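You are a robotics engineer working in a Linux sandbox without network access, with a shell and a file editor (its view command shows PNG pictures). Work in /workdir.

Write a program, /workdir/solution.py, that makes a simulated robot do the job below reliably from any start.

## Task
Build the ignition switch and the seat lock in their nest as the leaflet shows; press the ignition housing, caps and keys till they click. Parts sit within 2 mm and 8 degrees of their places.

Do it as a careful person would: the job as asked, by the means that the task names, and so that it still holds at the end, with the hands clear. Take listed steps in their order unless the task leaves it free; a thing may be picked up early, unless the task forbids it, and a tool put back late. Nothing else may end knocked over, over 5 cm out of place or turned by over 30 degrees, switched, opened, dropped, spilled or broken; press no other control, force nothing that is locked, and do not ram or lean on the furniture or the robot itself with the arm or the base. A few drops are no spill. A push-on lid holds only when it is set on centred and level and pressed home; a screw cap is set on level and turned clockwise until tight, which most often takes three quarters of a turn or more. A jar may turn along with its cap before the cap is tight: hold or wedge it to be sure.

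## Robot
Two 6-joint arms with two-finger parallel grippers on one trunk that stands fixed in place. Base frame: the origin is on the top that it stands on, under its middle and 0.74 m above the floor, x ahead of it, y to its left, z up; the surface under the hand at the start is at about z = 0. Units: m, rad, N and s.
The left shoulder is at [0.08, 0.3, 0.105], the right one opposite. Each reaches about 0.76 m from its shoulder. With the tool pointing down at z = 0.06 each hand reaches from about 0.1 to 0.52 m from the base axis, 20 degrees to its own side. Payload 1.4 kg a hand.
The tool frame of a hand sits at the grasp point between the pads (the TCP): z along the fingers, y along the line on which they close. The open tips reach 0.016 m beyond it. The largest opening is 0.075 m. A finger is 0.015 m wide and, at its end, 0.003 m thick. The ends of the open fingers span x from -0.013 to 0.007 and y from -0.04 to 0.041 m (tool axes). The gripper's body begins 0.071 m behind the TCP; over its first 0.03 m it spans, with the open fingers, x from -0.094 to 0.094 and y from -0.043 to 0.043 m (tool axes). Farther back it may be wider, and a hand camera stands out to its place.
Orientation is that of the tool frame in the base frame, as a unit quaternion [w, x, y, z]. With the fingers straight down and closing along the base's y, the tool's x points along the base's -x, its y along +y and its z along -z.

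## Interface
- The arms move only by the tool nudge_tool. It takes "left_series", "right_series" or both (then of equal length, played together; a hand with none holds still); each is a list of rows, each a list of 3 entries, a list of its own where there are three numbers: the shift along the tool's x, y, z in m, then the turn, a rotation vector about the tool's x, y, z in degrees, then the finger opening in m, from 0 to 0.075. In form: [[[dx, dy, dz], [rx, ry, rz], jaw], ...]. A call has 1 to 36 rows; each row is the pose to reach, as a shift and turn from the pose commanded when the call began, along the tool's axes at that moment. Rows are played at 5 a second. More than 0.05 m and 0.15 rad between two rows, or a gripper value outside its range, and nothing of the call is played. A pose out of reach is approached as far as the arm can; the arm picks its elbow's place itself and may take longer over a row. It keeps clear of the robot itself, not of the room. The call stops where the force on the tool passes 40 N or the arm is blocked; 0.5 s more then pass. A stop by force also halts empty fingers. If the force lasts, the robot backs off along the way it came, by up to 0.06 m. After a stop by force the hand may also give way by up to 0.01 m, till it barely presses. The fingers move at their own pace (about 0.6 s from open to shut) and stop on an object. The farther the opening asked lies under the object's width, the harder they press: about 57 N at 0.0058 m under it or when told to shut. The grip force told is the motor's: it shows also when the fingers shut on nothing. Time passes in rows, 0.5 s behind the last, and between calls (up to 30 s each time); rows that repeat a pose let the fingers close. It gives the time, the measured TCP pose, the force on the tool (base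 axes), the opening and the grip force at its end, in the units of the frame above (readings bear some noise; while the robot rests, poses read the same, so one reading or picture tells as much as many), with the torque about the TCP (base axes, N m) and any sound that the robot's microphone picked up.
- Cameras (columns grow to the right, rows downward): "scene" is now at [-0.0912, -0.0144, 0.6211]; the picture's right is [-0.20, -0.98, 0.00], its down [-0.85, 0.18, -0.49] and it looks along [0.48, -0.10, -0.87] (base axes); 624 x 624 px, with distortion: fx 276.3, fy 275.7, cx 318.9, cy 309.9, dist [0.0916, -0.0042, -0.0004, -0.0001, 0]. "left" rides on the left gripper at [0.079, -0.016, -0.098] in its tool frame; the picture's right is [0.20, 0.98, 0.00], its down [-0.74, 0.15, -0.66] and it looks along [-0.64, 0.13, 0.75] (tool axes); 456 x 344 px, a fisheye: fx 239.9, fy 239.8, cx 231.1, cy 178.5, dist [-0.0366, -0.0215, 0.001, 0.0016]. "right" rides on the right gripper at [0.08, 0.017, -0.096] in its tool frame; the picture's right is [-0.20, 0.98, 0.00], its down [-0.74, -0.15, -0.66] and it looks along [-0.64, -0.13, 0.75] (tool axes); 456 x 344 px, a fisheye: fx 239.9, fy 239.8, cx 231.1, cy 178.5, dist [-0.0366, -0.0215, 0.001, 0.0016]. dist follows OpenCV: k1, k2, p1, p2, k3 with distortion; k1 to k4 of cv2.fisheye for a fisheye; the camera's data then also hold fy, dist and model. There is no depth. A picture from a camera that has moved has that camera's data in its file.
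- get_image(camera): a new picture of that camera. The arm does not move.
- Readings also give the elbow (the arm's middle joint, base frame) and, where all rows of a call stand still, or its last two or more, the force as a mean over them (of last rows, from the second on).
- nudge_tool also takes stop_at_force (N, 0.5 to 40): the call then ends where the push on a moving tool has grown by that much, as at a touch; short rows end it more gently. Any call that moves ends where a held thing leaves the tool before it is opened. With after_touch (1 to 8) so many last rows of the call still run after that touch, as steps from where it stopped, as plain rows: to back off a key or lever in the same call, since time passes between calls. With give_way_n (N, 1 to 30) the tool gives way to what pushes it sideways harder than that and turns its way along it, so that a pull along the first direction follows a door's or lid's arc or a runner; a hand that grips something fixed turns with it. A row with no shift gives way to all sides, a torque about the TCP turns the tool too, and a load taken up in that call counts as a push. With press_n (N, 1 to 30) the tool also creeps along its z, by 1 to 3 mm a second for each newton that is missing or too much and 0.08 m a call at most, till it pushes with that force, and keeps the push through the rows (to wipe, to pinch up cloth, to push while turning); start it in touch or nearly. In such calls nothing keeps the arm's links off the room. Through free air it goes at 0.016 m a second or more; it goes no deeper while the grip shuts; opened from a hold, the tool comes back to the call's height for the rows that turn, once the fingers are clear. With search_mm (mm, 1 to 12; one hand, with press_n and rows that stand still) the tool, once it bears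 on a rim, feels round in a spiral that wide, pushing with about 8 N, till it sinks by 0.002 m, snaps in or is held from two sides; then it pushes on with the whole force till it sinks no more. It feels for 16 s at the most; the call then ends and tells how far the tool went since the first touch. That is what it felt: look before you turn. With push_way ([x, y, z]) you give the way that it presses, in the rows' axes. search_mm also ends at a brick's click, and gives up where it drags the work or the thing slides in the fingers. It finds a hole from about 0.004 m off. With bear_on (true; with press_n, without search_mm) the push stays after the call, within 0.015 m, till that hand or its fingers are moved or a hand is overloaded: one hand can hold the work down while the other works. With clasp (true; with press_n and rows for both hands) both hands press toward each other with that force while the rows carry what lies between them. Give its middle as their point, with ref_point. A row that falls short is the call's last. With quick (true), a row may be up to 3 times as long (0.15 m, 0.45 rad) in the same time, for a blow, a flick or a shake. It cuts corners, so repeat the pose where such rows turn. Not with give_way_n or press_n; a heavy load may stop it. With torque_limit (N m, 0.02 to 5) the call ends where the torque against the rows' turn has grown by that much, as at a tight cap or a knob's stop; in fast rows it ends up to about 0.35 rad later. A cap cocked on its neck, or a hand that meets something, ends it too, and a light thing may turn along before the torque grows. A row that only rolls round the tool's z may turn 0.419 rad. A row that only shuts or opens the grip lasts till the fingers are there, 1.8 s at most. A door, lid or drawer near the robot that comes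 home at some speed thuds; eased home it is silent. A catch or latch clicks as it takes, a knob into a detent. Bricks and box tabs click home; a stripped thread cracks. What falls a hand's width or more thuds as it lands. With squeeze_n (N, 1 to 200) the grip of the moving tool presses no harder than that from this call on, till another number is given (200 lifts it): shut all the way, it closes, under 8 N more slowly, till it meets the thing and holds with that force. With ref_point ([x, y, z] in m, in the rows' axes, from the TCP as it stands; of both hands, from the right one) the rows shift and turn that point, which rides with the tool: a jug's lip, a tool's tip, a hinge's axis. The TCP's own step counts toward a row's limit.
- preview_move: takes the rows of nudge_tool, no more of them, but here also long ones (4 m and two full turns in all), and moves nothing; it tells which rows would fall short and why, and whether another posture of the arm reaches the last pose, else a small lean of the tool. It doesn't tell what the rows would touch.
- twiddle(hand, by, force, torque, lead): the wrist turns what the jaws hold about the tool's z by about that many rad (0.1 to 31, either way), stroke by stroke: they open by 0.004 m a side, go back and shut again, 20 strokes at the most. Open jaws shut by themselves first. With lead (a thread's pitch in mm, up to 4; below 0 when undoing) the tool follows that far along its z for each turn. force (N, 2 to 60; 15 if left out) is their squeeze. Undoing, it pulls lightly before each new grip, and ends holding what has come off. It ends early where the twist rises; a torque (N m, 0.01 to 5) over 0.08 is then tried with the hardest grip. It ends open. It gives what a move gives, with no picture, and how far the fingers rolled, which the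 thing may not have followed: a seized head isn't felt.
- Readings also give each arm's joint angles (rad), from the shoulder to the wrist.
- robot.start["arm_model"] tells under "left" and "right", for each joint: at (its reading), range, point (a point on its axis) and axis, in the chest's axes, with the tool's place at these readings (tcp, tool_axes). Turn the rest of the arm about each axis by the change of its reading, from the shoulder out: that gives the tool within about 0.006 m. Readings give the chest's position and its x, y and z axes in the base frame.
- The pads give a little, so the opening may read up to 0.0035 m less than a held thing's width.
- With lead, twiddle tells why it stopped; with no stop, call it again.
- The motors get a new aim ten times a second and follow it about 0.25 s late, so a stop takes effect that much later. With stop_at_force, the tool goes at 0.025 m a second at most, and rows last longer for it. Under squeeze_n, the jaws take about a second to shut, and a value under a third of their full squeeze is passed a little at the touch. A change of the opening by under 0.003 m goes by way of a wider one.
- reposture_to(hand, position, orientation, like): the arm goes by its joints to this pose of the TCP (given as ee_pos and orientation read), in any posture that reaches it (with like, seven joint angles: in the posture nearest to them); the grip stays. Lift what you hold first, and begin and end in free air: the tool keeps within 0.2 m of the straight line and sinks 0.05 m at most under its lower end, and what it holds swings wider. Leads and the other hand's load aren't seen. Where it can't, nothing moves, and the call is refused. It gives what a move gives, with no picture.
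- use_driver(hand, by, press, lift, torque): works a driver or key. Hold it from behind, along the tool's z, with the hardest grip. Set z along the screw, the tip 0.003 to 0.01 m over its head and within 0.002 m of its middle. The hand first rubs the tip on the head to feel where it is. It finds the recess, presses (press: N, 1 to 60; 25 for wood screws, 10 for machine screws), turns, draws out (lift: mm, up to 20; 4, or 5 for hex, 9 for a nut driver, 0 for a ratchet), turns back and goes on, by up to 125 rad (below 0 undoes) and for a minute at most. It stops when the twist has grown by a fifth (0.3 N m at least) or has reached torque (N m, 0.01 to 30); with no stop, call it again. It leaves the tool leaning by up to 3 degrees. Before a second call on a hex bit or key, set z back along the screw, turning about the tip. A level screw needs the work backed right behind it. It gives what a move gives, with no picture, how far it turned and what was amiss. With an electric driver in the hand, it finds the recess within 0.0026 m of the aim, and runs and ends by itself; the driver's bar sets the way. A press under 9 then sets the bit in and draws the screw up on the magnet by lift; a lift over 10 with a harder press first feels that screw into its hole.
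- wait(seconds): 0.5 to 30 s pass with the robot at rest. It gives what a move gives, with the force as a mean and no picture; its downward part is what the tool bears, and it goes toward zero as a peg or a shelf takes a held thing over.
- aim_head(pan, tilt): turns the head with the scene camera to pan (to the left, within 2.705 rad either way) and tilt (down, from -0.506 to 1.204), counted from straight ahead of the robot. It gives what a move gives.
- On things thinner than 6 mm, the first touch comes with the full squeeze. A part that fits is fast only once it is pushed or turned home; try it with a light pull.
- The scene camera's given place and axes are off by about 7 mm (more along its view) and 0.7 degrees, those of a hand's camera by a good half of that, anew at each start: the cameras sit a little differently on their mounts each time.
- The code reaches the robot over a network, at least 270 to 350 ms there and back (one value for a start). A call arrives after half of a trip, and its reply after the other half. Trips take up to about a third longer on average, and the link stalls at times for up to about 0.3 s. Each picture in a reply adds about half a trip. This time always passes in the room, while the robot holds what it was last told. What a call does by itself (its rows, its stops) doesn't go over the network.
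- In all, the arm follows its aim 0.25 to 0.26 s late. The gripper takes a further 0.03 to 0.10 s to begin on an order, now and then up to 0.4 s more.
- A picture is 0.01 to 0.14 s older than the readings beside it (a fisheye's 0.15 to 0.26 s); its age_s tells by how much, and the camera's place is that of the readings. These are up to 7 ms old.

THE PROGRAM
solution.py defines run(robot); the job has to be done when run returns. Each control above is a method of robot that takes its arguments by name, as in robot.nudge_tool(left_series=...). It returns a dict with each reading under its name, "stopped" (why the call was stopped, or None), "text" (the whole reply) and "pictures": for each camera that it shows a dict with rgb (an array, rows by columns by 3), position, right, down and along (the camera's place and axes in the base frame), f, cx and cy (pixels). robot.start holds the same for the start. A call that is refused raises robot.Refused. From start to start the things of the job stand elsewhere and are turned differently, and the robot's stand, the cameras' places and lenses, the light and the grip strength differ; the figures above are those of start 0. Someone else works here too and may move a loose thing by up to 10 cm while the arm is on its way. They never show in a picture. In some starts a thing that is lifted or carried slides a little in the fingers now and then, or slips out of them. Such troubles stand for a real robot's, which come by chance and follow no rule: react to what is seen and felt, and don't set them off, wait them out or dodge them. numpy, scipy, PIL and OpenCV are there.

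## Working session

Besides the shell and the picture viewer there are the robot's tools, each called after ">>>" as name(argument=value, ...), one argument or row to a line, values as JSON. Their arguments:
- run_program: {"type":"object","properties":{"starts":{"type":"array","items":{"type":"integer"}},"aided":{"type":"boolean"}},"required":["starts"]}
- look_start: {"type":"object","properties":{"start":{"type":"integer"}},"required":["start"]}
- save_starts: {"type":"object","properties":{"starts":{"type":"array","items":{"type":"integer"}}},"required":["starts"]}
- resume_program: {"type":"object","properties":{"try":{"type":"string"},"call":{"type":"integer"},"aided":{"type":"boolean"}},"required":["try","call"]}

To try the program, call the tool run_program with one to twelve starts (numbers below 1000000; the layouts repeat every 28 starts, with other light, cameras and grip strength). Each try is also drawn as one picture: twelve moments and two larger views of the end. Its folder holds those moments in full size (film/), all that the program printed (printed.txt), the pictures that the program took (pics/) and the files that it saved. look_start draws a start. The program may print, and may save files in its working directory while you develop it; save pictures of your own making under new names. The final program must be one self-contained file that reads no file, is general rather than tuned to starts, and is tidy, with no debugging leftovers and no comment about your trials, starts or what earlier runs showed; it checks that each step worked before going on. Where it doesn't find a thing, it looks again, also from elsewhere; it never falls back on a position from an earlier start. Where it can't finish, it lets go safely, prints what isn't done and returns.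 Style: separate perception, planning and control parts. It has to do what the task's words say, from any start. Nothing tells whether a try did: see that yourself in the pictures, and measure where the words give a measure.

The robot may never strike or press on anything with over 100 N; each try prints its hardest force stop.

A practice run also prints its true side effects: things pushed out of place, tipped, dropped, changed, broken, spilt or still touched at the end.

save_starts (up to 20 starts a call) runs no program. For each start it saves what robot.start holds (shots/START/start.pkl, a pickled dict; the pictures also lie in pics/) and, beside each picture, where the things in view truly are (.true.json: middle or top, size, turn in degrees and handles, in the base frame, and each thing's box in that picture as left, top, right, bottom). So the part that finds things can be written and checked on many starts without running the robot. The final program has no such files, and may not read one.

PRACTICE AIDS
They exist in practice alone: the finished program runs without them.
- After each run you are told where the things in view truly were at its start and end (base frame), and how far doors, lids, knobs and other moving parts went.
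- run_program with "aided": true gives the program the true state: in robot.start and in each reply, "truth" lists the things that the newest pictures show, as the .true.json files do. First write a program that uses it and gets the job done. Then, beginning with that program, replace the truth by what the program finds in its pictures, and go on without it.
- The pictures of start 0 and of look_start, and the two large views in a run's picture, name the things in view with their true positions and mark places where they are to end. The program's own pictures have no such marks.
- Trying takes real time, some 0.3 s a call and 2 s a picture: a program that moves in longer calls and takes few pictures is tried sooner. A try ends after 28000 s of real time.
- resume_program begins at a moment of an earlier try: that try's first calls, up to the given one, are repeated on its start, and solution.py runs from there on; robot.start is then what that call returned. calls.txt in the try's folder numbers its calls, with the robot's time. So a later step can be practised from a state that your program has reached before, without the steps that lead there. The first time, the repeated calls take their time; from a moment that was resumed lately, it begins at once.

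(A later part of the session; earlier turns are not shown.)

```bash
cd /workdir && cp solution.py dev/final_029.py && cp -r src dev/src_ctx9 && cat src/h_planning.py
```

```text
# ======================================================================== planning: the job

# A part is free of what it goes into when it is depth above its home.
Step = namedtuple("Step", "name kind home depth clicks")
IGNITION, SEAT = 32 * MM, -42 * MM
STEPS = [
    Step("contact block", "contact block", shift(0, IGNITION, 6 * MM), 6 * MM, False),
    Step("ignition housing", "ignition housing", shift(0, IGNITION, 20 * MM), 11 * MM, True),
    Step("seat lock housing", "seat housing", shift(0, SEAT, 6 * MM), 6 * MM, False),
    Step("ignition barrel", "barrel", shift(0, IGNITION, 23 * MM), 26 * MM, False),
    Step("seat lock barrel", "barrel", shift(0, SEAT, 9 * MM), 26 * MM, False),
    Step("black cap", "black cap", shift(0, IGNITION, 43 * MM), 12 * MM, True),
    Step("silver cap", "silver cap", shift(0, SEAT, 30 * MM), 11 * MM, True),
    Step("ignition key", "key", shift(0, IGNITION, 30 * MM), 28 * MM, True),
    Step("seat lock key", "key", shift(0, SEAT, 16 * MM), 28 * MM, True),
]


def ways_in(step):
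    """Poses of a part on its way down into its home."""
    return [shift(z=height) @ step.home @ roll for height in np.arange(0, step.depth, 4 * MM) for roll in rolls_of(step.kind)]


def is_home(step, pose):
    """Whether a part that does not click is home at this pose."""
    height = pose[2, 3] - step.home[2, 3]
    askew = abs(wrap(heading(pose[:, 0]), 2 * np.pi / SYMMETRY[step.kind]))
    centred = flat_distance(pose, step.home) < 3 * MM and tilt_of(pose) < 6 * DEG
    return centred and not step.clicks and height < (2.8 if askew < 6 * DEG else 1.2) * MM


HOVER = 45 * MM     # the hand comes down on a part, and leaves it, from this height
SLACK = 12 * MM     # the fingers then stand so much wider than the part


def downward(point, azimuth, lean):
    """A tool pose that points down at the point, leaning so that it looks along the azimuth."""
    return frame(origin=point) @ turn(Z, azimuth) @ turn(Y, np.pi - lean)


def lean_of(tools):
    return np.arctan2(-tools[..., 2, 0], -tools[..., 2, 2])


def low_camera(tools):
    """The cost of leaning so that the hand's camera looks flat along the table."""
    return 1.2 * np.maximum(-tools[:, 2, 0], 0)


# ======================================================================== planning: grips

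# The pads close on a part over this width, in these directions (degrees), round a point (x, 0, z) of it.
# Only the first z is for a part that stands.
Hold = namedtuple("Hold", "width azimuths x zs")
ALL_ROUND = range(0, 360, 15)
HOLDS = {
    "contact block": [Hold(39, (90, 270), -4.5, (11.5, 5)), Hold(30, ALL_ROUND, 0, (11.5, 5))],
    "ignition housing": [Hold(28, ALL_ROUND, 0, (13.5, 17, 7))],
    "seat housing": [Hold(22, ALL_ROUND, 0, (19, 22, 4))],
    "barrel": [Hold(15, ALL_ROUND, 0, (29,))],
    "black cap": [Hold(28, ALL_ROUND, 0, (9, 5))],
    "silver cap": [Hold(24, ALL_ROUND, 0, (9, 5))],
    "key": [Hold(6, (0, 180), 0, (40,)), Hold(22, (90, 270), 0, (41,))],
}

# Tool poses in the part's frame, before the fingers close and after, each with a cost.
Grips = namedtuple("Grips", "width reaches poses costs")


@cache
def finger_points(opening):
    """Points on the fingers' ends, and on their shanks."""
    solids = finger_shape(opening).solids
    return (np.vstack([solid.skin(4 * MM) for solid in solids[2::3]]),
            np.vstack([solid.skin(10 * MM) for solid in solids[0::3] + solids[1::3]]))


@cache
def grips_for(kind, upright):
    """All ways to hold a part.

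    A fallen one is also taken from the side, and with the very tips.  One that stands
    may be taken with the hand canted, so that the pads tip it into line as they close.
    """
    leans, overlaps = (range(-50, 51, 10), (4,)) if upright else (range(-180, 180, 10), (4, 2, 0, -2))
    found = []
    for hold in HOLDS[kind]:
        width, ways = hold.width * MM, []
        tips = finger_points(width + 1.5 * MM)[0]
        cants = (0, -4.5 / hold.width, 4.5 / hold.width) if upright and kind != "key" else (0,)
        for azimuth, lean, overlap, z in product(hold.azimuths, leans, overlaps, hold.zs[:1 if upright else None]):
            middle = downward(np.array([hold.x, 0, z]) * MM, azimuth * DEG, lean * DEG)
            back = shift(-MM, 0, (overlap - 16) * MM)
            if not SHAPES[kind].contains(apply(middle @ back @ shift(z=1.5 * MM), tips)).any():
                cost = 0.2 * (4 - overlap) + 0.5 * (hold is not HOLDS[kind][0]) + 0.5 * (z != hold.zs[0])
                ways += [(middle @ turn(X, cant) @ back, middle @ back, cost + 3 * bool(cant)) for cant in cants]
        found.append(Grips(width, *map(np.array, zip(*ways))))
    return found


# A part in a hand: its width and the fingers' opening on it; its pose in the tool's frame, as taken and as last seen;
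# and the view that shows it as taken.
Load = namedtuple("Load", "arm kind width opening taken held view", defaults=[None])


# ======================================================================== planning: room to move

class Terrain(Grid):
    """The height of whatever stands at a place or near it."""

    MARGINS = (2, 6, 12, 24)    # in cells

    def __init__(self, hulls, edges):
        super().__init__(MM)
        height = np.ones(self.size, np.float32)
        self.fill(height, np.array(list(product((-1, edges[1, 0]), edges[:, 1]))), 0)
        for hull in sorted(hulls, key=lambda hull: hull[:, 2].max()):
            self.fill(height, hull, hull[:, 2].max())
        self.heights = {}
        for before, margin in zip((0, *self.MARGINS), self.MARGINS):
            self.heights[margin] = height = cv2.dilate(height, self.disc(2 * MM), iterations=(margin - before) // 2)

    def room(self, poses, points, margin, floor=0.0):
        """For each pose, by how much the points clear all that lies within the margin below them."""
        rooms = [np.zeros(0)]
        for first in range(0, len(poses), 200):
            some = poses[first:first + 200].astype(np.float32)
            world = some[:, :3, :3] @ points.T.astype(np.float32) + some[:, :3, 3:]
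            rows, columns = (np.clip((world[:, k] - self.low[k]) / self.cell + 0.5, 0, self.size[k] - 1).astype(int)
                             for k in range(2))
            rooms.append((world[:, 2] - np.maximum(self.heights[margin][rows, columns], floor)).min(1))
        return np.concatenate(rooms)


def cheapest_way(nodes, entries, exits, hazard):
    """The way from the first node to the second, each joined only to its own few; and its worst hazard."""
    lengths = np.linalg.norm(nodes[:, None] - nodes, axis=2) + 1e-6
    joined = np.argsort(np.argsort(lengths, axis=1), axis=1) < (8 if len(nodes) > 25 else 25)
    joined[np.ix_(entries, exits)] = True
    first, second = np.nonzero(np.triu(joined | joined.T, 1)[2:]) + np.array([[2], [0]])
    counts = (lengths[first, second] / 0.04).astype(int) + 2
    hazards = hazard(np.vstack([np.linspace(*edge) for edge in zip(nodes[first], nodes[second], counts)]))
    costs, worst = np.zeros((2, *lengths.shape))
    for a, b, along in zip(first, second, np.split(hazards, np.cumsum(counts))):
        costs[a, b], worst[a, b] = lengths[a, b] * (1 + along.mean()), along.max()
    costs[0, entries], costs[1, exits] = lengths[0, entries], lengths[1, exits]
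    before, way = dijkstra(costs, directed=False, indices=1, return_predecessors=True)[1], [0]
    while way[-1] != 1:
        way.append(before[way[-1]])
    return list(nodes[way]), (worst + worst.T)[way[:-1], way[1:]].max()


class Planner:
    """Weighs poses and ways for the tools among the things on the bench."""

    BODY = np.vstack([solid.skin(18 * MM) for solid in SHAPES["gripper"].solids])
    CRAMPED = 2.5   # the cost of a posture so tight that the arm may refuse it
    BARRED = 1000   # the hazard of a collision

    def __init__(self, bench, arms, shunned=(), but=None, caution=1.0):
        self.bench, self.arms, self.shunned, self.caution = bench, arms, shunned, caution
        plates = [hull for hull in mounting(bench.calibration) if hull[:, 2].max() < 0.12]
        self.terrain = Terrain(bench.hulls(but) + plates, bench.edges)

    def free_spots(self):
        """Spots on the mat with room all round."""
        spots = np.array(list(product(np.arange(-0.2, 0.16, 0.05), np.arange(-0.35, 0.36, 0.05))))
        poses, ring = np.array([shift(*spot) for spot in spots]), Cone(None, 0, 1, 35).corners
        return spots[self.terrain.room(poses, ring, 24) >= 0]

    def crowding(self, arm, joints, opening):
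        """The cost of postures that bring an arm close to the robot, to the bench's sides, or to where it was stopped."""
        rods = [rod for other in self.arms if other is not arm for rod in other.chain.rods(other.rest)]
        sideways = apply(arm.calibration.footing(arm.hand), np.array(arm.chain.places(joints)[2:5]))[..., 1]
        right, left = self.bench.edges[:, 1]
        gap = np.minimum(arm.chain.clearance(joints, opening, rods),
                         np.minimum(left - sideways, sideways - right).min(0) - 75 * MM)
        cost = sum((np.maximum(least * MM - gap, 0) / (scale * MM)) ** 2 for least, scale in ((35, 12), (8, 2)))
        return cost + sum(3 * np.exp(-((joints - stop) ** 2).sum(-1) / 0.04) for stop in arm.stops)

    def strain(self, arm, poses, opening, margin):
        """The joint angles for tool poses, and how awkward they are; endlessly so out of reach."""
        joints = arm.calibration.joints_for(poses, arm.stance)
        leeway = np.minimum(joints - arm.chain.low, arm.chain.high - joints).min(-1)
        elbow, roll = joints[..., 2], joints[..., 5]
        strain = 0.15 * roll ** 2 + np.maximum(0.9 - elbow, 0) + 3 * np.maximum(0.2 - leeway, 0)
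        able = (leeway > margin) & (elbow > 0.42)
        strain[able] += self.crowding(arm, joints[able], opening)
        return joints, np.where(able & (strain < 6 * self.CRAMPED), strain, np.inf)

    def effort(self, arm, poses, width, lift=HOVER, travel=0.0, slack=SLACK):
        """The cost of coming down to each tool pose with the fingers round a width; endless where that cannot be."""
        joints, cost = self.strain(arm, poses, width + slack, 0.05 * self.caution)
        if lift:
            lifted = self.strain(arm, shift(z=lift) @ poses, width + slack, 0.025 * self.caution)[1]
            cost = np.maximum(cost, lifted - 1)
        cost += 3 * np.abs(1 + poses[:, 2, 2]) ** 0.75 + 20 * poses[:, 2, 1] ** 2 + low_camera(poses)
        able = np.flatnonzero(np.isfinite(cost))
        cost[able] += travel * np.minimum(np.linalg.norm(joints[able] - arm.stance.joints, axis=1), 0.5)
        for pose in self.shunned:
            unlike = ((poses[able] - pose)[:, :3] / (0.5, 0.5, 0.5, 0.03)) ** 2
            cost[able] += 2 * np.exp(-unlike.sum((1, 2)))
        tips, shanks = finger_points(width + slack)
        tips = np.vstack([tips, finger_points(width)[0]])
        for points, margin, least, price in ((tips, 2, 0.5 * MM, np.inf), (shanks, 6, 3 * MM, np.inf),
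                                             (self.BODY, 12, 4 * MM, np.inf), (tips, 6, 0.5 * MM, 0.5),
                                             (self.BODY, 24, 10 * MM, 1)):
            able = np.flatnonzero(np.isfinite(cost))
            cost[able[self.terrain.room(poses[able], points, margin) < least - 2 * MM * (1 - self.caution)]] += price
        return cost

    def first_possible(self, arm, poses):
        """The first of the poses that the open hand can take, or None."""
        cost = self.effort(arm, np.array(poses), WIDE_OPEN - SLACK, lift=0)
        return next((pose for pose, price in zip(poses, cost) if price < 2 * self.CRAMPED), None)

    def rest_pose(self, arm):
        """Drawn in, and turned as far outward as there is room."""
        side = 1 if arm.hand == "left" else -1
        poses = [shift(*arm.foot[:2]) @ turn(Z, side * angle * DEG) @ downward((radius, 0, 0.12), 0, 0)
                 for angle in range(50, -31, -10) for radius in (0.2, 0.22)]
        roomy = self.terrain.room(np.array(poses), self.BODY, 24) > 0
        return self.first_possible(arm, [pose for pose, fine in zip(poses, roomy) if fine] + poses)

    def calibration_poses(self, arm):
        """Poses that show the nest with all of the arm's joints at various angles."""
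        outward = turn(Z, heading(-arm.foot))
        for azimuth, height, lean, tip in ((0, 110, 8, 0), (40, 85, 0, 5), (-40, 85, 0, -5), (0, 70, -5, 0), (0, 90, 20, 0)):
            pose = self.first_possible(arm, [
                outward @ downward(np.array([ahead, 0, height]) * MM, azimuth * DEG, lean * DEG) @ turn(X, tip * DEG)
                for ahead in range(20, -130, -10)])
            if pose is not None:
                yield pose

    def poses_round(self, spot):
        """An arm, and poses high over a spot from which its camera sees it from several sides."""
        options = []
        for arm in self.arms:
            outward = shift(*spot) @ turn(Z, heading(spot - arm.foot[:2]))
            poses = [self.first_possible(arm, [outward @ turn(Y, -lean * DEG) @ downward(Z * 0.11, side * angle * DEG, 0)
                                               for angle in (100, 80, 60) for lean in (-8, 0, 10, 20, 30, 40)])
                     for side in (-1, 0, 1)]
            options.append((arm, [pose for pose in poses if pose is not None]))
        return max(options, key=lambda option: len(option[1]) - 0.5 * option[0].resting)

    def viewpoint(self, spot):
        """The arm, if there is one, and the pose from which a hand camera best shows a spot."""
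        poses = np.array([downward((*spot, 0), azimuth * DEG, lean * DEG) @ shift(x=aside, z=-back)
                          for azimuth in ALL_ROUND for lean in range(-30, 41, 10)
                          for aside, back in ((0.03, 0.075), (0.04, 0.1), (0.09, 0.11), (-0.03, 0.12))])
        best = np.inf, None, None
        for arm in self.arms:
            eyes = (poses @ arm.calibration.mount(arm.hand))[:, :3, 3]
            cost = self.effort(arm, poses, WIDE_OPEN - SLACK, lift=0, travel=0.5)
            cost[self.terrain.room(poses, finger_points(WIDE_OPEN)[0], 24, 35 * MM) < 10 * MM] = np.inf
            sights = np.tile(np.eye(4), (len(poses), 1, 1))
            sights[:, :3, 2], sights[:, :2, 3] = eyes - (*spot, 0), spot
            cost += 2 * (self.terrain.room(sights, np.outer(np.linspace(0.1, 0.7, 20), Z), 12) < 0)
            cost += 15 * np.linalg.norm(sights[:, :3, 2], axis=1)
            if cost.min() < best[0]:
                best = cost.min(), arm, poses[cost.argmin()]
        return best[1:]

    def shove(self, part):
        """The arm, if there is one, and two poses between which its shut fingers push a part toward the open."""
        corners, centre = apply(part.pose, part.body.shape.corners), apply(part.pose, part.body.shape.centre)
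        own, fingers = Terrain(hulls_of([part.body]), self.bench.edges), np.vstack(finger_points(0))
        best = np.inf, None, None, None
        for angle in ALL_ROUND:
            steps = np.array([frame(origin=apply(turn(Z, angle * DEG), X * length * MM)) for length in range(0, 48, 2)])
            snags = self.terrain.room(steps, corners, 2) < -2 * MM
            if snags[8:].any():
                continue
            hemmed = sum(self.terrain.room(steps[-3:], corners, margin)[0] < -2 * MM for margin in Terrain.MARGINS)
            for azimuth, lean in product(range(angle, angle + 360, 90), (-15, 0, 20, 40)):
                tool = downward(centre, azimuth * DEG, lean * DEG) @ shift(-MM, 0, -16 * MM)
                backs = np.linalg.inv(steps) @ shift(z=centre[2] - MM - apply(tool, fingers)[:, 2].min()) @ tool
                clear = backs[own.room(backs, fingers, 2) > 0]
                if len(clear) and self.terrain.room(steps @ clear[0], fingers, 2).min() > 0.5 * MM:
                    ends = steps[[0, -1]] @ clear[0]
                    for arm in self.arms:
                        cost = self.effort(arm, ends, 0, slack=0).max() + hemmed + 0.3 * (snags.sum() - len(clear))
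                        best = (cost, arm, *ends) if cost < best[0] else best
        return best[1:]

    def raised(self, arm, pose, opening):
        """Joint angles for the pose raised to several heights, leaning outward where it has to."""
        axis, found = unit(np.cross(pose[:3, 3] - arm.foot, Z)), []
        for height in np.unique(np.maximum((0.07, 0.09, 0.11, 0.13, 0.16), pose[2, 3])):
            point = np.append(pose[:2, 3], height)
            poses = np.array([frame(rotation(axis * lean * DEG) @ pose[:3, :3], point) for lean in range(0, 40, 4)])
            joints, strain = self.strain(arm, poses, opening, 0.02)
            best = np.argmin(np.maximum(strain, self.CRAMPED))
            found += [joints[best]] * bool(np.isfinite(strain[best]))
        return found

    def hazard(self, arm, opening, load, joints):
        """For many sets of joint angles, how close the arm comes to things and to the robot."""
        low = [*finger_points(round(opening, 3)), *([apply(load.held, SHAPES[load.kind].corners)] if load else [])]
        room = partial(self.terrain.room, arm.poses_at(joints))
        near = sum(price * ((room(np.vstack(low), margin, 35 * MM) < over) | (room(self.BODY, margin) < over))
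                   for margin, over, price in ((2, 3 * MM, self.BARRED), (12, 8 * MM, 30), (24, 15 * MM, 3)))
        return near + self.crowding(arm, joints, opening) ** 2

    def strewn(self, arm, start, end, count):
        """Postures round the way between two sets of joint angles, with the hand pointing down."""
        random = np.random.default_rng(len(self.shunned))
        shares = random.uniform(size=(count, 3)).repeat([1, 3, 2], axis=1)
        joints = start + shares * (end - start) + random.normal(0, 0.25, shares.shape)
        joints = np.clip(joints, arm.chain.low + 0.05, arm.chain.high - 0.05)
        return joints[(arm.chain.pose(joints)[:, 2, 2] < -0.7) & (joints[:, 2] > 0.42)]

    def path(self, arm, goal, opening, load=None):
        """Rows of joint angles to a tool pose: up, across with room to spare, and down.  None if all ways are barred."""
        here, end = arm.stance.joints, arm.joints_for(goal)
        if flat_distance(arm.pose, goal) < 15 * MM and np.linalg.norm(end - here) < 0.3:
            return arm.rows([here, end])
        hazard = partial(self.hazard, arm, opening, load)
        ups, downs = self.raised(arm, arm.pose, opening) or [here], self.raised(arm, goal, opening) or [end]
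        entries, exits = np.split(2 + np.arange(len(ups) + len(downs)), [len(ups)])
        unavoidable = max(hazard(np.array(ups)).min(), hazard(np.array(downs)).min())
        for count in (0, 150, 500):
            extra = self.strewn(arm, ups[0], downs[0], count)
            extra = extra[hazard(extra) < 3]
            for _ in range(2 if count else 1):      # the second round cuts corners
                way, worst = cheapest_way(np.vstack([here, end, ups, downs, extra]), entries, exits, hazard)
                extra = np.linspace(way[1:-2], way[2:-1], 3, endpoint=False).reshape(-1, 6)[1:]
            if worst < unavoidable + 6:
                break
        return arm.rows(way) if worst < self.BARRED or hazard(np.array(ups)).min() >= self.BARRED else None


# ======================================================================== planning: a part's way home

# Where a part may be let go: in the nest, or on the mat for a new grip.
Place = namedtuple("Place", "pose depth in_nest cost")
Move = namedtuple("Move", "cost arm grips index place")


class Route:
    """Chooses the arm, the grip and the place for a part; by way of the mat if no grip does for both ends."""

    REGRIP = 4              # the cost of letting a part go and taking it anew
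    LEANS = (42, 48)        # how far the hand may lean, in degrees, as it sets a part down on the mat
    NONE = Move(np.inf, None, None, None, None)

    def __init__(self, planner, step):
        self.planner, self.step, self.shape = planner, step, SHAPES[step.kind]

    def takes(self, pose, travel=0.0):
        """For each arm, the grips on a part at this pose with their costs."""
        takes = []
        for arm, grips in product(self.planner.arms, grips_for(self.step.kind, tilt_of(pose) < 8 * DEG)):
            tools, costs = pose @ grips.reaches, np.full(len(grips.poses), np.inf)
            fair = (tools[:, 2, 2] < -0.6) & (np.abs(grips.poses[:, :3, 1] @ pose[2, :3]) < 0.2)
            costs[fair] = grips.costs[fair] + self.planner.effort(arm, tools[fair], grips.width, travel=travel)
            takes.append((arm, grips._replace(costs=costs)))
        return takes

    # ---- straight home

    def homes(self):
        """What does not click may drop the last bit by itself; a barrel can be turned in its bore with a second grip."""
        _, kind, home, depth, clicks = self.step
        period = 360 // SYMMETRY[kind]
        shorts, angles = ((3, 7, 11, 15), ALL_ROUND) if kind == "barrel" else ((0, 2, 4), range(0, 360, period))
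        return [Place(shift(z=short * MM) @ home @ turn(Z, angle * DEG), depth - short * MM, True,
                      short * (0.1 if kind == "barrel" else 0.8) + self.REGRIP * (angle % period > 0))
                for short in shorts[:1 if clicks else None] for angle in angles]

    def direct(self, takes, best=NONE):
        """The cheapest move home, unless there is a better move already."""
        for place, (arm, grips) in product(sorted(self.homes(), key=lambda place: place.cost), takes):
            hopeful = np.flatnonzero(grips.costs + place.cost < best.cost)
            if len(hopeful):
                tools = place.pose @ grips.poses[hopeful]
                costs = grips.costs[hopeful] + place.cost + low_camera(tools)
                costs += self.planner.effort(arm, tools, grips.width, place.depth + 14 * MM)
                if costs.min() < best.cost:
                    best = Move(costs.min(), arm, grips, hopeful[costs.argmin()], place)
        return best

    # ---- by way of the mat

    def setting(self, grips):
        """For grips: the fewest quarter turns from upright at which each sets the part down, and the lean for that."""
        sides = lean_of(grips)
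        quarters = np.digitize(np.abs(sides), (75 * DEG, 145 * DEG) if self.step.kind != "key" else (0,))
        return quarters, sides - np.copysign(quarters * np.pi / 2, sides)

    def toppling(self, quarters, shortfall):
        """The cost of letting a part go while it is short of its attitude by an angle."""
        slender = self.step.kind == "barrel"
        return (shortfall / np.where((quarters == 1) | slender, 8 * DEG, 20 * DEG)) ** 2 + 6 * slender * (quarters != 1)

    def detours(self, grips):
        """For each grip, a cautious guess at the cost of the whole way home by way of the mat."""
        quarters, leans = self.setting(grips.poses)
        shortfall = np.maximum(np.abs(leans) - self.LEANS[0] * DEG, 0)
        return grips.costs + self.toppling(quarters, shortfall) + 3 * self.REGRIP * (1 + quarters)

    def onward(self, pose):
        """What it costs to bring a part home from this pose."""
        takes = self.takes(pose)
        return self.direct(takes, self.NONE._replace(cost=min(self.detours(grips).min() for _, grips in takes))).cost

    def promising(self, takes):
        """A few grips, unlike each other, for a detour."""
        ranked = sorted(((cost, arm, grips, index) for arm, grips in takes
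                         for index, cost in enumerate(self.detours(grips)) if np.isfinite(cost)), key=lambda each: each[0])
        chosen = []
        for _, arm, grips, index in ranked:
            if len(chosen) < 6 and all(np.abs(grips.poses[index] - other.poses[k]).max() > 0.5 for _, other, k in chosen):
                chosen.append((arm, grips, index))
        return chosen

    def stopovers(self, arm, grips, index, spots):
        """A few good places for a grip on the mat, each with the pose in which the part will settle there."""
        grip, ways = grips.poses[index], []
        quarters, wanted = self.setting(grip)
        for lean, azimuth in product({np.clip(wanted, -most * DEG, most * DEG) for most in self.LEANS}, range(0, 360, 30)):
            let_go, settled = (resting(self.shape, frame((downward(X, azimuth * DEG, angle) @ inverse(grip))[:3, :3]), (0, 0))
                               for angle in (lean, wanted))
            cost = self.REGRIP + self.toppling(quarters, wanted - lean)
            ways += [(Place(shift(*spot) @ let_go, 0, False, cost), shift(*spot) @ settled) for spot in spots]
        costs = self.planner.effort(arm, np.array([place.pose for place, _ in ways]) @ grip, grips.width, 14 * MM)
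        costs += [place.cost for place, _ in ways]
        ranked = np.argsort(costs + np.random.default_rng(0).uniform(0, 1.5, len(costs)))
        return [(ways[k][0]._replace(cost=costs[k]), ways[k][1]) for k in ranked[:6] if np.isfinite(costs[k])]

    def detour(self, takes, best=NONE):
        """The cheapest move to the mat, unless there is a better move already."""
        spots = self.planner.free_spots()
        for arm, grips, index in self.promising(takes):
            least = 2 + self.REGRIP * self.setting(grips.poses[index])[0]
            for place, settled in self.stopovers(arm, grips, index, spots):
                cost = grips.costs[index] + place.cost
                if cost + least < best.cost and (cost := cost + self.onward(settled)) < best.cost:
                    best = Move(cost, arm, grips, index, place)
        return best

    # ---- the choice

    def best(self, takes):
        move = self.direct(takes)
        return move if move.cost < 2 * self.REGRIP else self.detour(takes, move)

    def pick(self, part):
        return self.best(self.takes(part.pose, travel=1.0))

    def put(self, load, homeward):
        grip = inverse(load.held)[None]
        takes = [(load.arm, Grips(load.width, grip, grip, np.zeros(1)))]
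        return (self.best(takes) if homeward else self.detour(takes)).place or self.anywhere(load)

    def anywhere(self, load):
        """A place just over the mat for a part that is held so that it cannot be set down; or None."""
        height = max(18 * MM, apply(load.held, self.shape.corners)[:, 2].max())
        tools = np.array([downward((*spot, height), azimuth * DEG, 0)
                          for spot in self.planner.free_spots() for azimuth in range(0, 360, 30)]).reshape(-1, 4, 4)
        costs = self.planner.effort(load.arm, tools, load.width)
        return Place(tools[costs.argmin()] @ load.held, 0, False, costs.min()) if np.isfinite(costs).any() else None
```

```bash
cd /workdir && sed -n 1,420p src/g_bench.py
```

```text
# ======================================================================== perception: the parts

STOCK = {"contact block": 1, "ignition housing": 1, "seat housing": 1, "barrel": 2,
         "black cap": 1, "silver cap": 1, "key": 2}
TURNED = ("barrel", "black cap", "silver cap")      # their outlines do not show how they are turned
ROUND = 24
SYMMETRY = {"contact block": 1, "ignition housing": 2, "seat housing": 1, "barrel": 2,
            "black cap": ROUND, "silver cap": ROUND, "key": 2}
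PADS = shift(z=12 * MM)     # where the fingers' pads bear on a part, in the tool's frame


def spreads(*numbers):
    """Three shifts in millimetres and three turns in degrees."""
    return np.array(numbers) * np.repeat([MM, DEG], 3)


def lowest(shape, pose):
    return apply(pose, shape.corners)[:, 2].min()


def resting(shape, attitude, spot):
    """The pose in which the shape rests on the mat in this attitude, its middle over the spot."""
    pose = attitude @ shift(*-shape.middle)
    return shift(*spot, -lowest(shape, pose)) @ pose


def rolls_of(kind):
    """The turns about a part's own axis that look different."""
    return [turn(Z, angle * DEG) for angle in range(0, 1 if kind in TURNED else 360 // SYMMETRY[kind], 30)]


@cache
def lying(kind):
    """The attitudes, apart from their headings, in which a part lies firmly on its side."""
    shape, order = SHAPES[kind], ROUND if kind in TURNED else SYMMETRY[kind]
    planes, centre = ConvexHull(shape.corners).equations, shape.centre
    heights = -planes @ np.append(centre, 1)
    feet = centre + planes[:, :3] * heights[:, None]
    firm = ((feet @ planes[:, :3].T + planes[:, 3]).max(1) < 0.02 * MM) & (np.abs(planes[:, 2]) < 0.9)
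    found = []
    for k in sorted(np.flatnonzero(firm & (heights < heights[firm].min() + 4 * MM)), key=heights.__getitem__):
        tilt, roll = np.arccos(-planes[k, 2]), -heading(planes[k])
        if all(np.hypot(tilt - a, wrap(roll - b, 2 * np.pi / order)) > 20 * DEG for a, b in found):
            found.append((tilt, roll))
    return [turn(Y, tilt) @ turn(Z, roll) for tilt, roll in found]


def attitudes(kind, fallen):
    """The ways in which a part may rest: for each, the part at all its headings."""
    ways = [rolls_of(kind)] if kind != "key" else []
    if fallen:
        ways += [[turn(Z, angle * DEG) @ attitude for angle in range(0, 360, 20)] for attitude in lying(kind)]
        if kind != "key":
            ways.append([roll @ turn(X, np.pi) for roll in rolls_of(kind)])
    return ways


def along_ray(view, shape, pose, height=0.0):
    """The pose moved toward the camera or away, till the shape's lowest point is at this height."""
    ray = apply(pose, shape.middle) - view.eye
    return frame(origin=ray * (height - lowest(shape, pose)) / min(ray[2], -1e-3)) @ pose


def levelled(pose):
    """The pose, set straight if the part about stands on an end."""
    lean = np.cross(pose[:3, 2], Z) * np.sign(pose[2, 2]) * (abs(pose[2, 2]) > 0.9)
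    return twist_about(pose, np.append(np.zeros(3), lean))


def covariance_about(pivot, spread, pose):
    """The covariance, in a pose's own axes, of shifts along the pivot's axes and turns about them."""
    carry = adjoint(inverse(pose) @ pivot)
    return carry * spread ** 2 @ carry.T


def keyway(view, pose):
    """The shift and the turn within a barrel's face that bring its dark slot to where it is seen, or None."""
    cell, top = 0.3 * MM, SHAPES["barrel"].high
    if unit(apply(inverse(pose), view.eye) - top)[2] < 0.3:
        return None
    x, y = np.mgrid[-30:31, -30:31] * cell
    face = np.log(sample(view.rgb.mean(2), view.pixels(apply(pose, np.dstack([x, y, 0 * x + top[2]])))) + 8)
    x, y = x[12:-12, 12:-12], y[12:-12, 12:-12]
    disc = (np.hypot(x, y) < 5.3 * MM).astype(np.float32)
    best = Match(0.7, None)
    for angle in np.arange(-90, 90, 1.5) * DEG:
        along, across = x * np.cos(angle) + y * np.sin(angle), y * np.cos(angle) - x * np.sin(angle)
        slot = np.clip((np.abs(along) - 4 * MM) / (1.5 * MM), -0.5, 0.5) - 0.5
        slot *= 0.5 - np.clip((np.abs(across) - 1.1 * MM) / (1.5 * MM), -0.5, 0.5)
        scores = cv2.matchTemplate(face, slot.astype(np.float32), cv2.TM_CCOEFF_NORMED, mask=disc)
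        _, score, _, where = cv2.minMaxLoc(np.nan_to_num(scores, posinf=0))
        if score > best.score:
            best = Match(score, shift(*(np.array(where[::-1]) - 12) * cell) @ turn(Z, angle))
    return best.pose


def is_mirroring(view, kind, pose):
    """Whether this is a part that mirrors the room, which no model shows.  A barrel is known by its blue collar."""
    if kind != "barrel":
        return kind == "silver cap"
    angles = heading(apply(inverse(pose), view.eye)) + np.linspace(-0.6, 0.6, 5)
    rings = np.array([[(radius * np.cos(a), radius * np.sin(a), z) for a in angles] for radius, z in ((7.5, 31), (6.2, 20))])
    collar, shank = sample(view.tones, view.pixels(apply(pose, rings * MM)))[..., 1].mean(1)
    return collar < min(shank, 0) - 0.2


def fit_part(view, kind, pose, pivot, spread, hiding, backdrop=(), start=None, across=(40, 80)):
    """The fit of a part that may be shifted along the pivot's axes, and turned about them, by the spread."""
    shape = SHAPES[kind]

    def fit(pose, start, across):
        covariance = covariance_about(pivot, spread, pose)
        if kind in TURNED:
            covariance[5] = covariance[:, 5] = 0
            covariance[5, 5] = 1e-8
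        ray = shape.middle - apply(inverse(pose), view.eye)
        misfit = covariance_about(shift(*shape.middle), spreads(0, 0, 0, 1.5, 1.5, 1), np.eye(4))
        misfit[:3, :3] += np.outer(ray, ray) * 0.012 ** 2
        return fit_pose(view, shape, pose, covariance, hiding, backdrop, start, across, misfit)

    first = fit(pose, start, across)
    slot = keyway(view, first.pose) if kind == "barrel" else None
    return first if slot is None else fit(pose @ frame(slot[:3, :3]), first.pose @ slot, across[-1:])


def judge_among(view, bodies, hiding, backdrop=()):
    """A fitter on whose patch the gains of all these bodies can be compared."""
    step = max(0.7, view.size_of(bodies[0]) / 50)
    return Fitter(Patch(view, np.vstack(hulls_of(bodies)), 6 * step, step, hiding), backdrop)


def best_turned(view, kind, pose, hiding, backdrop=(), margin=0.0):
    """The pose turned about its own axis till its tab or its ears fit best, and better by the margin.

    A lug that would face the camera has to show: where nothing does, it is behind the part.
    """
    if kind in TURNED or kind == "key":
        return pose
    shape, toward = SHAPES[kind], unit((view.eye - pose[:3, 3]) * (1, 1, 0)) * (kind == "seat housing")
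    poses = [pose @ turn(Z, angle * DEG) for angle in range(0, 360 // SYMMETRY[kind], 15)]
    judge = judge_among(view, [Body(shape, each) for each in poses], hiding, backdrop)
    gains = np.array([judge.gain(shape, each) - 0.006 * toward @ each[:3, 0] for each in poses])
    return poses[gains.argmax() * (gains.max() > gains[0] + margin)]


def fit_on_mat(view, kind, pose, hiding, across):
    """The fit of a part that rests on the mat at about this pose."""
    standing = abs(pose[2, 2]) > 0.9
    spread = spreads(4, 4, 1.5, 0.5, 0.5, 15) if standing else spreads(4, 4, 1.5, 6, 6, 15)

    def fit(pose, across):
        pose = along_ray(view, SHAPES[kind], levelled(pose))
        return fit_part(view, kind, pose, frame(origin=apply(pose, SHAPES[kind].middle)), spread, hiding, across=across)

    first = fit(pose, across)
    if first.likeness < 0.4 or kind in TURNED or not standing:
        return first
    return fit(best_turned(view, kind, first.pose, hiding), across[-1:])


def stays_put(before, view, body, hiding):
    """Whether a held body shows in a view just where it did in an earlier one."""
    patch = Patch(before, apply(body.pose, body.shape.corners), 2, 1, hiding)
    patch.valid *= cv2.erode(np.float32(body.shape.render(body.pose, before.eye, patch.rays)[1] >= 0), np.ones((3, 3)))
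    then, now = (blur(np.log(each.rgb + 8) @ np.float32([[1, 6], [1, 0], [1, -6]]), 0.7) for each in (before, view))

    def pattern(image, move):
        return unit(patch.detail(sample(image, patch.grid + move), 3).ravel())

    moves = np.array(list(product(range(-3, 4), range(-14, 15))))
    likeness = np.array([pattern(now, move) for move in moves]) @ pattern(then, 0)
    return likeness[np.abs(moves).max(1) <= 1].max() > max(0.4, likeness.max() - 0.03)


def classify(view, spot, candidates, hiding):
    """For each kind, how well it matches what lies at a spot on the mat, and in which pose.

    The candidates are pairs of a kind and its attitudes.
    """
    pixel = np.linalg.norm(view.eye - (*spot, 0)) / view.focal[0]
    fits = []
    for kind, way in candidates:
        shape = SHAPES[kind]
        poses = [resting(shape, attitude, spot) for attitude in way]
        match = best_match(view, shape, poses, 25 * MM / pixel, hiding, toll=0.12)
        fits.append((kind, fit_on_mat(view, kind, match.pose, hiding, (30, 60))))
    step = max(0.7, MM / pixel)
    corners = np.vstack([apply(fit.pose, SHAPES[kind].corners) for kind, fit in fits])
    judge = Fitter(Patch(view, corners, 7 * step, step, hiding))
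    matches = {}
    for kind, fit in fits:      # a kind's upright attitude comes first, and is the likelier one
        shape = SHAPES[kind]
        painted = best_match(view, shape, [fit.pose], 1.5, hiding, view.size_of(Body(shape, fit.pose)) / max(0.8, step))
        score = 0.4 * fit.likeness + 0.2 * painted.score + 0.4 * judge.gain(shape, fit.pose)
        score += (0.2 if kind == "barrel" else 0.06) * is_mirroring(view, kind, fit.pose)
        rival = matches.get(kind)
        if fit.visible > 0.4 and (rival is None or score > rival.score + 0.08 * (rival.pose[2, 2] > 0.9)):
            matches[kind] = Match(score, fit.pose)
    return matches


# ======================================================================== perception: a part fallen among other things

class Discrepancy:
    """What a view shows round some points that the known bodies do not account for."""

    STEP = 1.4

    def __init__(self, view, points, bodies):
        self.view, self.patch = view, Patch(view, points, 0, self.STEP, view.fingers)
        patch, scene, near = self.patch, Fitter(self.patch, bodies), np.ones((5, 5))
        light = np.log(sample(blur(view.rgb, 0.7), patch.grid) + 8)
        brightness, hue = light.mean(2, keepdims=True), light[..., :1] - light[..., 2:]
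        seen = np.dstack([patch.tones, brightness, hue, np.abs(patch.detail(brightness, 2))])
        usual = seen.copy()
        for face in np.unique(scene.far_face[patch.valid > 0]):
            usual[scene.far_face == face] = np.median(seen[(scene.far_face == face) & (patch.valid > 0)], axis=0)
        self.depth, self.usual = scene.far_depth, usual[..., :2]
        self.residual = patch.detail(blur(patch.tones, 0.6) - blur(self.usual, 0.85), 4)
        # Hues and sharp marks are strange; a soft shadow has neither.
        low, high = cv2.erode(usual[..., 2:], near), cv2.dilate(usual[..., 2:], near)
        off_hue = np.abs(seen[..., 3] - np.clip(seen[..., 3], low[..., 1], high[..., 1]))
        marks = seen[..., 4] - 3 * high[..., 2] - 0.5 * (high - low)[..., 0]
        strange = np.clip(off_hue / 0.15 - 0.2, 0, 1) + np.clip(marks / 0.08, 0, 1)
        self.strange = blur(strange * patch.valid, 5) / (blur(patch.valid, 5) + 1e-3)

    def cells(self, points):
        return (self.view.pixels(points) - self.patch.low) / self.STEP

    def strangeness(self, points):
        """How strange the view is at each point of a grid; not a number where that is hidden."""
        cells = self.cells(points)
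        shown = sample(self.patch.valid, cells) > 0.5
        shown &= sample(self.depth, cells) > np.linalg.norm(points - self.view.eye, axis=2)
        return np.where(shown, sample(self.strange, cells), np.nan)

    def agreement(self, shape, pose, moves, softness):
        """How much of the residual the shape would account for if moved by so many cells, and its own energy."""
        cells, slack = self.cells(apply(pose, shape.corners)), int(min(np.abs(moves).max(), 30)) + 1
        low = np.clip(cells.min(0) - 6, 0, np.subtract(self.depth.shape[::-1], 2)).astype(int)
        window = tuple(slice(a, max(b, a + 2)) for a, b in zip(low[::-1], cells.max(0).astype(int)[::-1] + 7))
        depth, face, tones = shape.render(pose, self.view.eye, self.patch.rays[window])
        shown = (face >= 0) & (depth < self.depth[window] + 3 * MM * softness)
        expected = blur((tones - blur(self.usual[window], softness)) * shown[..., None], 0.85)
        expected -= blur(expected, 4)
        padded = cv2.copyMakeBorder(self.residual, *[slack] * 4, cv2.BORDER_CONSTANT)
        around = padded[tuple(slice(side.start, side.stop + 2 * slack) for side in window)]
        return sample(cv2.matchTemplate(around, expected, cv2.TM_CCORR), moves[None] + slack)[0], (expected ** 2).sum()


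def strange_points(discrepancies, points):
    """The few points of a grid that look strangest in several views."""
    seen = np.array([each.strangeness(points) for each in discrepancies])
    count = np.isfinite(seen).sum(0)
    score = np.exp(np.nansum(np.log(seen + 0.01), axis=0) / np.maximum(count, 1)) * (count > 1) * np.sqrt(count)
    for _ in range(4):
        point = points.reshape(-1, 3)[score.argmax()]
        score[np.linalg.norm((points - point) * (1, 1, 0.5), axis=2) < 20 * MM] = 0
        yield point


def tumbled(kind, point):
    """Poses in all attitudes round a point."""
    middle = shift(*-SHAPES[kind].centre)
    return [frame(origin=point) @ turn(Z, k * 2 * np.pi / count) @ turn(Y, tilt * DEG) @ roll @ middle
            for tilt, count in ((0, 1), (25, 6), (55, 12), (90, 16), (125, 10), (155, 6), (180, 1))
            for k in range(count) for roll in rolls_of(kind)[::2 if tilt in (0, 180) or kind == "key" else 3]]


def slid_jointly(discrepancies, shape, poses, reach):
    """The poses, each shifted by up to the reach to where it accounts best for the discrepancies; the best last."""
    shifts, point = np.mgrid[-8:9, -8:9, -12:13:2].reshape(3, -1).T * reach / 8, apply(poses[0], shape.centre)
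    moves = [each.cells(point + shifts) - each.cells(point) for each in discrepancies]
    matches = []
    for pose in poses:
        shared, energy = map(sum, zip(*(each.agreement(shape, pose, move, 0.3 * reach / MM)
                                        for each, move in zip(discrepancies, moves))))
        matches.append(Match(shared.max() / np.sqrt(energy + 1), frame(origin=shifts[shared.argmax()]) @ pose))
    return sorted(matches, key=score_of)


def fit_jointly(fitters, shape, pose, rounds):
    """The nearest pose that suits all the fitters, and their credit for it."""
    damping = np.linalg.inv(covariance_about(shift(*shape.centre), spreads(3, 3, 3, 10, 10, 10), np.eye(4)))
    for _ in range(rounds):
        matrix, vector = damping, 0
        for fitter in fitters:
            fitter.explain(shape, pose)
            more, pull = fitter.normal_equations(fitter.slopes(pose))
            matrix, vector = matrix + more, vector + pull
        pose = pose @ twist(np.linalg.solve(matrix, vector))
    return Match(sum(fitter.credit(shape, pose) for fitter in fitters), pose)


def room_for(shape, pose, bodies):
    """1 if no corner of the shape lies in the table or in one of the bodies, 0 if one lies deep in there."""
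    probes = apply(pose, shape.corners) + np.vstack([np.eye(3), -np.eye(3)])[:, None] * [[[[2 * MM]]], [[[4 * MM]]]]
    sunk = [body.shape.contains(apply(inverse(body.pose), probes.reshape(-1, 3))).reshape(2, 6, -1) for body in bodies]
    return 1 - np.any([probes[..., 2] < 0, *sunk], axis=0).all(1).any(1).mean()


def merit(shape, bodies, match):
    return match.score * (2 + room_for(shape, match.pose, bodies))


def refine_starts(views, kind, starts, bodies):
    """The best match that any of the starting poses leads to, and its likeness."""
    shape, matches = SHAPES[kind], [Match(0, pose) for pose in starts]
    corners = np.vstack([apply(pose, shape.corners) for pose in starts])
    for step, keep in ((1.5, 3), (1.1, 2), (0.8, 1)):
        fitters = [Fitter(Patch(view, corners, 5 * step, step, view.fingers), bodies) for view in views]
        matches = sorted((fit_jointly(fitters, shape, match.pose, 4) for match in matches), key=partial(merit, shape, bodies))
        matches = [max((fit_jointly(fitters, shape, match.pose @ roll, 0) for roll in rolls_of(kind)), key=score_of)
                   for match in matches[-keep:]]
    best = fit_jointly(fitters, shape, matches[0].pose, 4)
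    return best, sum(fitter.explained for fitter in fitters) / sum(fitter.bare for fitter in fitters)


def search_round(views, kind, spot, bodies, likely):
    """The best match for a part round a spot, in the likely poses or wherever things look strange; or None."""
    offsets = np.moveaxis(np.mgrid[-102:103:3, -102:103:3, 6:76:3], 0, -1) * MM
    points, shape = offsets.reshape(len(offsets), -1, 3) + (*spot, 0), SHAPES[kind]
    discrepancies = [Discrepancy(view, grown(points[::17, ::29].reshape(-1, 3), 25 * MM), bodies) for view in views]

    def best_of(poses, count):
        matches = sorted((slid_jointly(discrepancies, shape, [pose], 3 * MM)[0] for pose in poses), key=score_of)
        return [match.pose for match in matches[-count:]]

    groups = [best_of(likely, 4)]
    for point in strange_points(discrepancies, points):
        rough = slid_jointly(discrepancies, shape, tumbled(kind, point), 12 * MM)
        groups.append(best_of([match.pose for match in rough[-20:]], 4))
    fair = []
    for starts in filter(None, groups):
        match, likeness = refine_starts(views, kind, starts, bodies)
        least = 0.4 if any(is_mirroring(view, kind, match.pose) for view in views) else 0.8 if kind == "barrel" else 0.55
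        if likeness > least and room_for(shape, match.pose, bodies):
            fair.append(match._replace(score=merit(shape, bodies, match) * (1.25 if starts is groups[0] else 1)))
    return max(fair, key=score_of, default=None)


# ======================================================================== perception: the bench

class Part:
    """A loose thing with its match for each kind: in the open, or hemmed in, perhaps by a fixture that is a landmark."""

    def __init__(self, matches, hemmed=False, fixture=None):
        self.matches, self.hemmed, self.fixture = matches, hemmed, fixture
        self.kind = max(matches, key=lambda kind: matches[kind].score)

    @property
    def pose(self):
        return self.matches[self.kind].pose

    @pose.setter
    def pose(self, pose):
        self.matches[self.kind] = self.matches[self.kind]._replace(pose=pose)

    @property
    def score(self):
        return self.matches[self.kind].score

    @property
    def body(self):
        return Body(SHAPES[self.kind], self.pose)

    @property
    def spot(self):
        return apply(self.pose, self.body.shape.middle)[:2]


class Bench:
    """What stands where."""

    KEY_SLOTS = [shift(y=y * MM, z=5.7 * MM) for y in (-21, 21)]
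    LEAST_SCORE, SURE_SCORE = 0.42, 0.54

    def __init__(self, calibration):
        self.calibration = calibration
        self.fixtures = {"nest": Body(SHAPES["nest"], np.eye(4))}
        self.landmarks = {"nest": calibration.add_landmark(np.eye(4), np.full(6, 1e-6))}
        self.edges = np.zeros((2, 2))
        self.cartons = []
        self.built, self.parts = [], []
        self.stock = dict(STOCK)
        self.dropped = set()                # kinds that may lie in any attitude
        self.spots, self.blanks = [], []    # odd spots yet to be examined, and those that were no part
        self.last_seen = np.zeros(2)        # where a part last went missing
        self.suspects = []                  # spots at which it may lie among other things
        self.before = None                  # the last overview from the scene camera
        self.grid = Grid(Overview.CELL)
        self.swept = np.zeros(self.grid.size, np.uint8)     # how well each cell was searched: 1 from afar, 2 closely

    # ---- what is known

    def bodies(self, but=None):
        return list(self.fixtures.values()) + self.built + [part.body for part in self.parts if part is not but]

    def near(self, pose, but=None):
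        return [body for body in self.bodies(but)
                if flat_gap(apply(body.pose, body.shape.corners), pose[:2, 3]) < 0.09]

    def hulls(self, but=None):
        return hulls_of(self.bodies(but)) + self.cartons

    def assigned(self):
        """The parts that best make up what is still to be built in."""
        wanted = [kind for kind, count in self.stock.items() for _ in range(count)]
        scores = np.zeros((len(self.parts), len(wanted)))
        for row, part in zip(scores, self.parts):
            least = max(self.LEAST_SCORE, max(match.score for match in part.matches.values()) - 0.12)
            row[:] = [part.matches[kind].score if kind in part.matches else 0 for kind in wanted]
            row[row < least] = 0
        pairs = [(i, j) for i, j in zip(*linear_sum_assignment(-scores)) if scores[i, j]]
        for i, j in pairs:
            self.parts[i].kind = wanted[j]
        return [self.parts[i] for i, _ in pairs]
```

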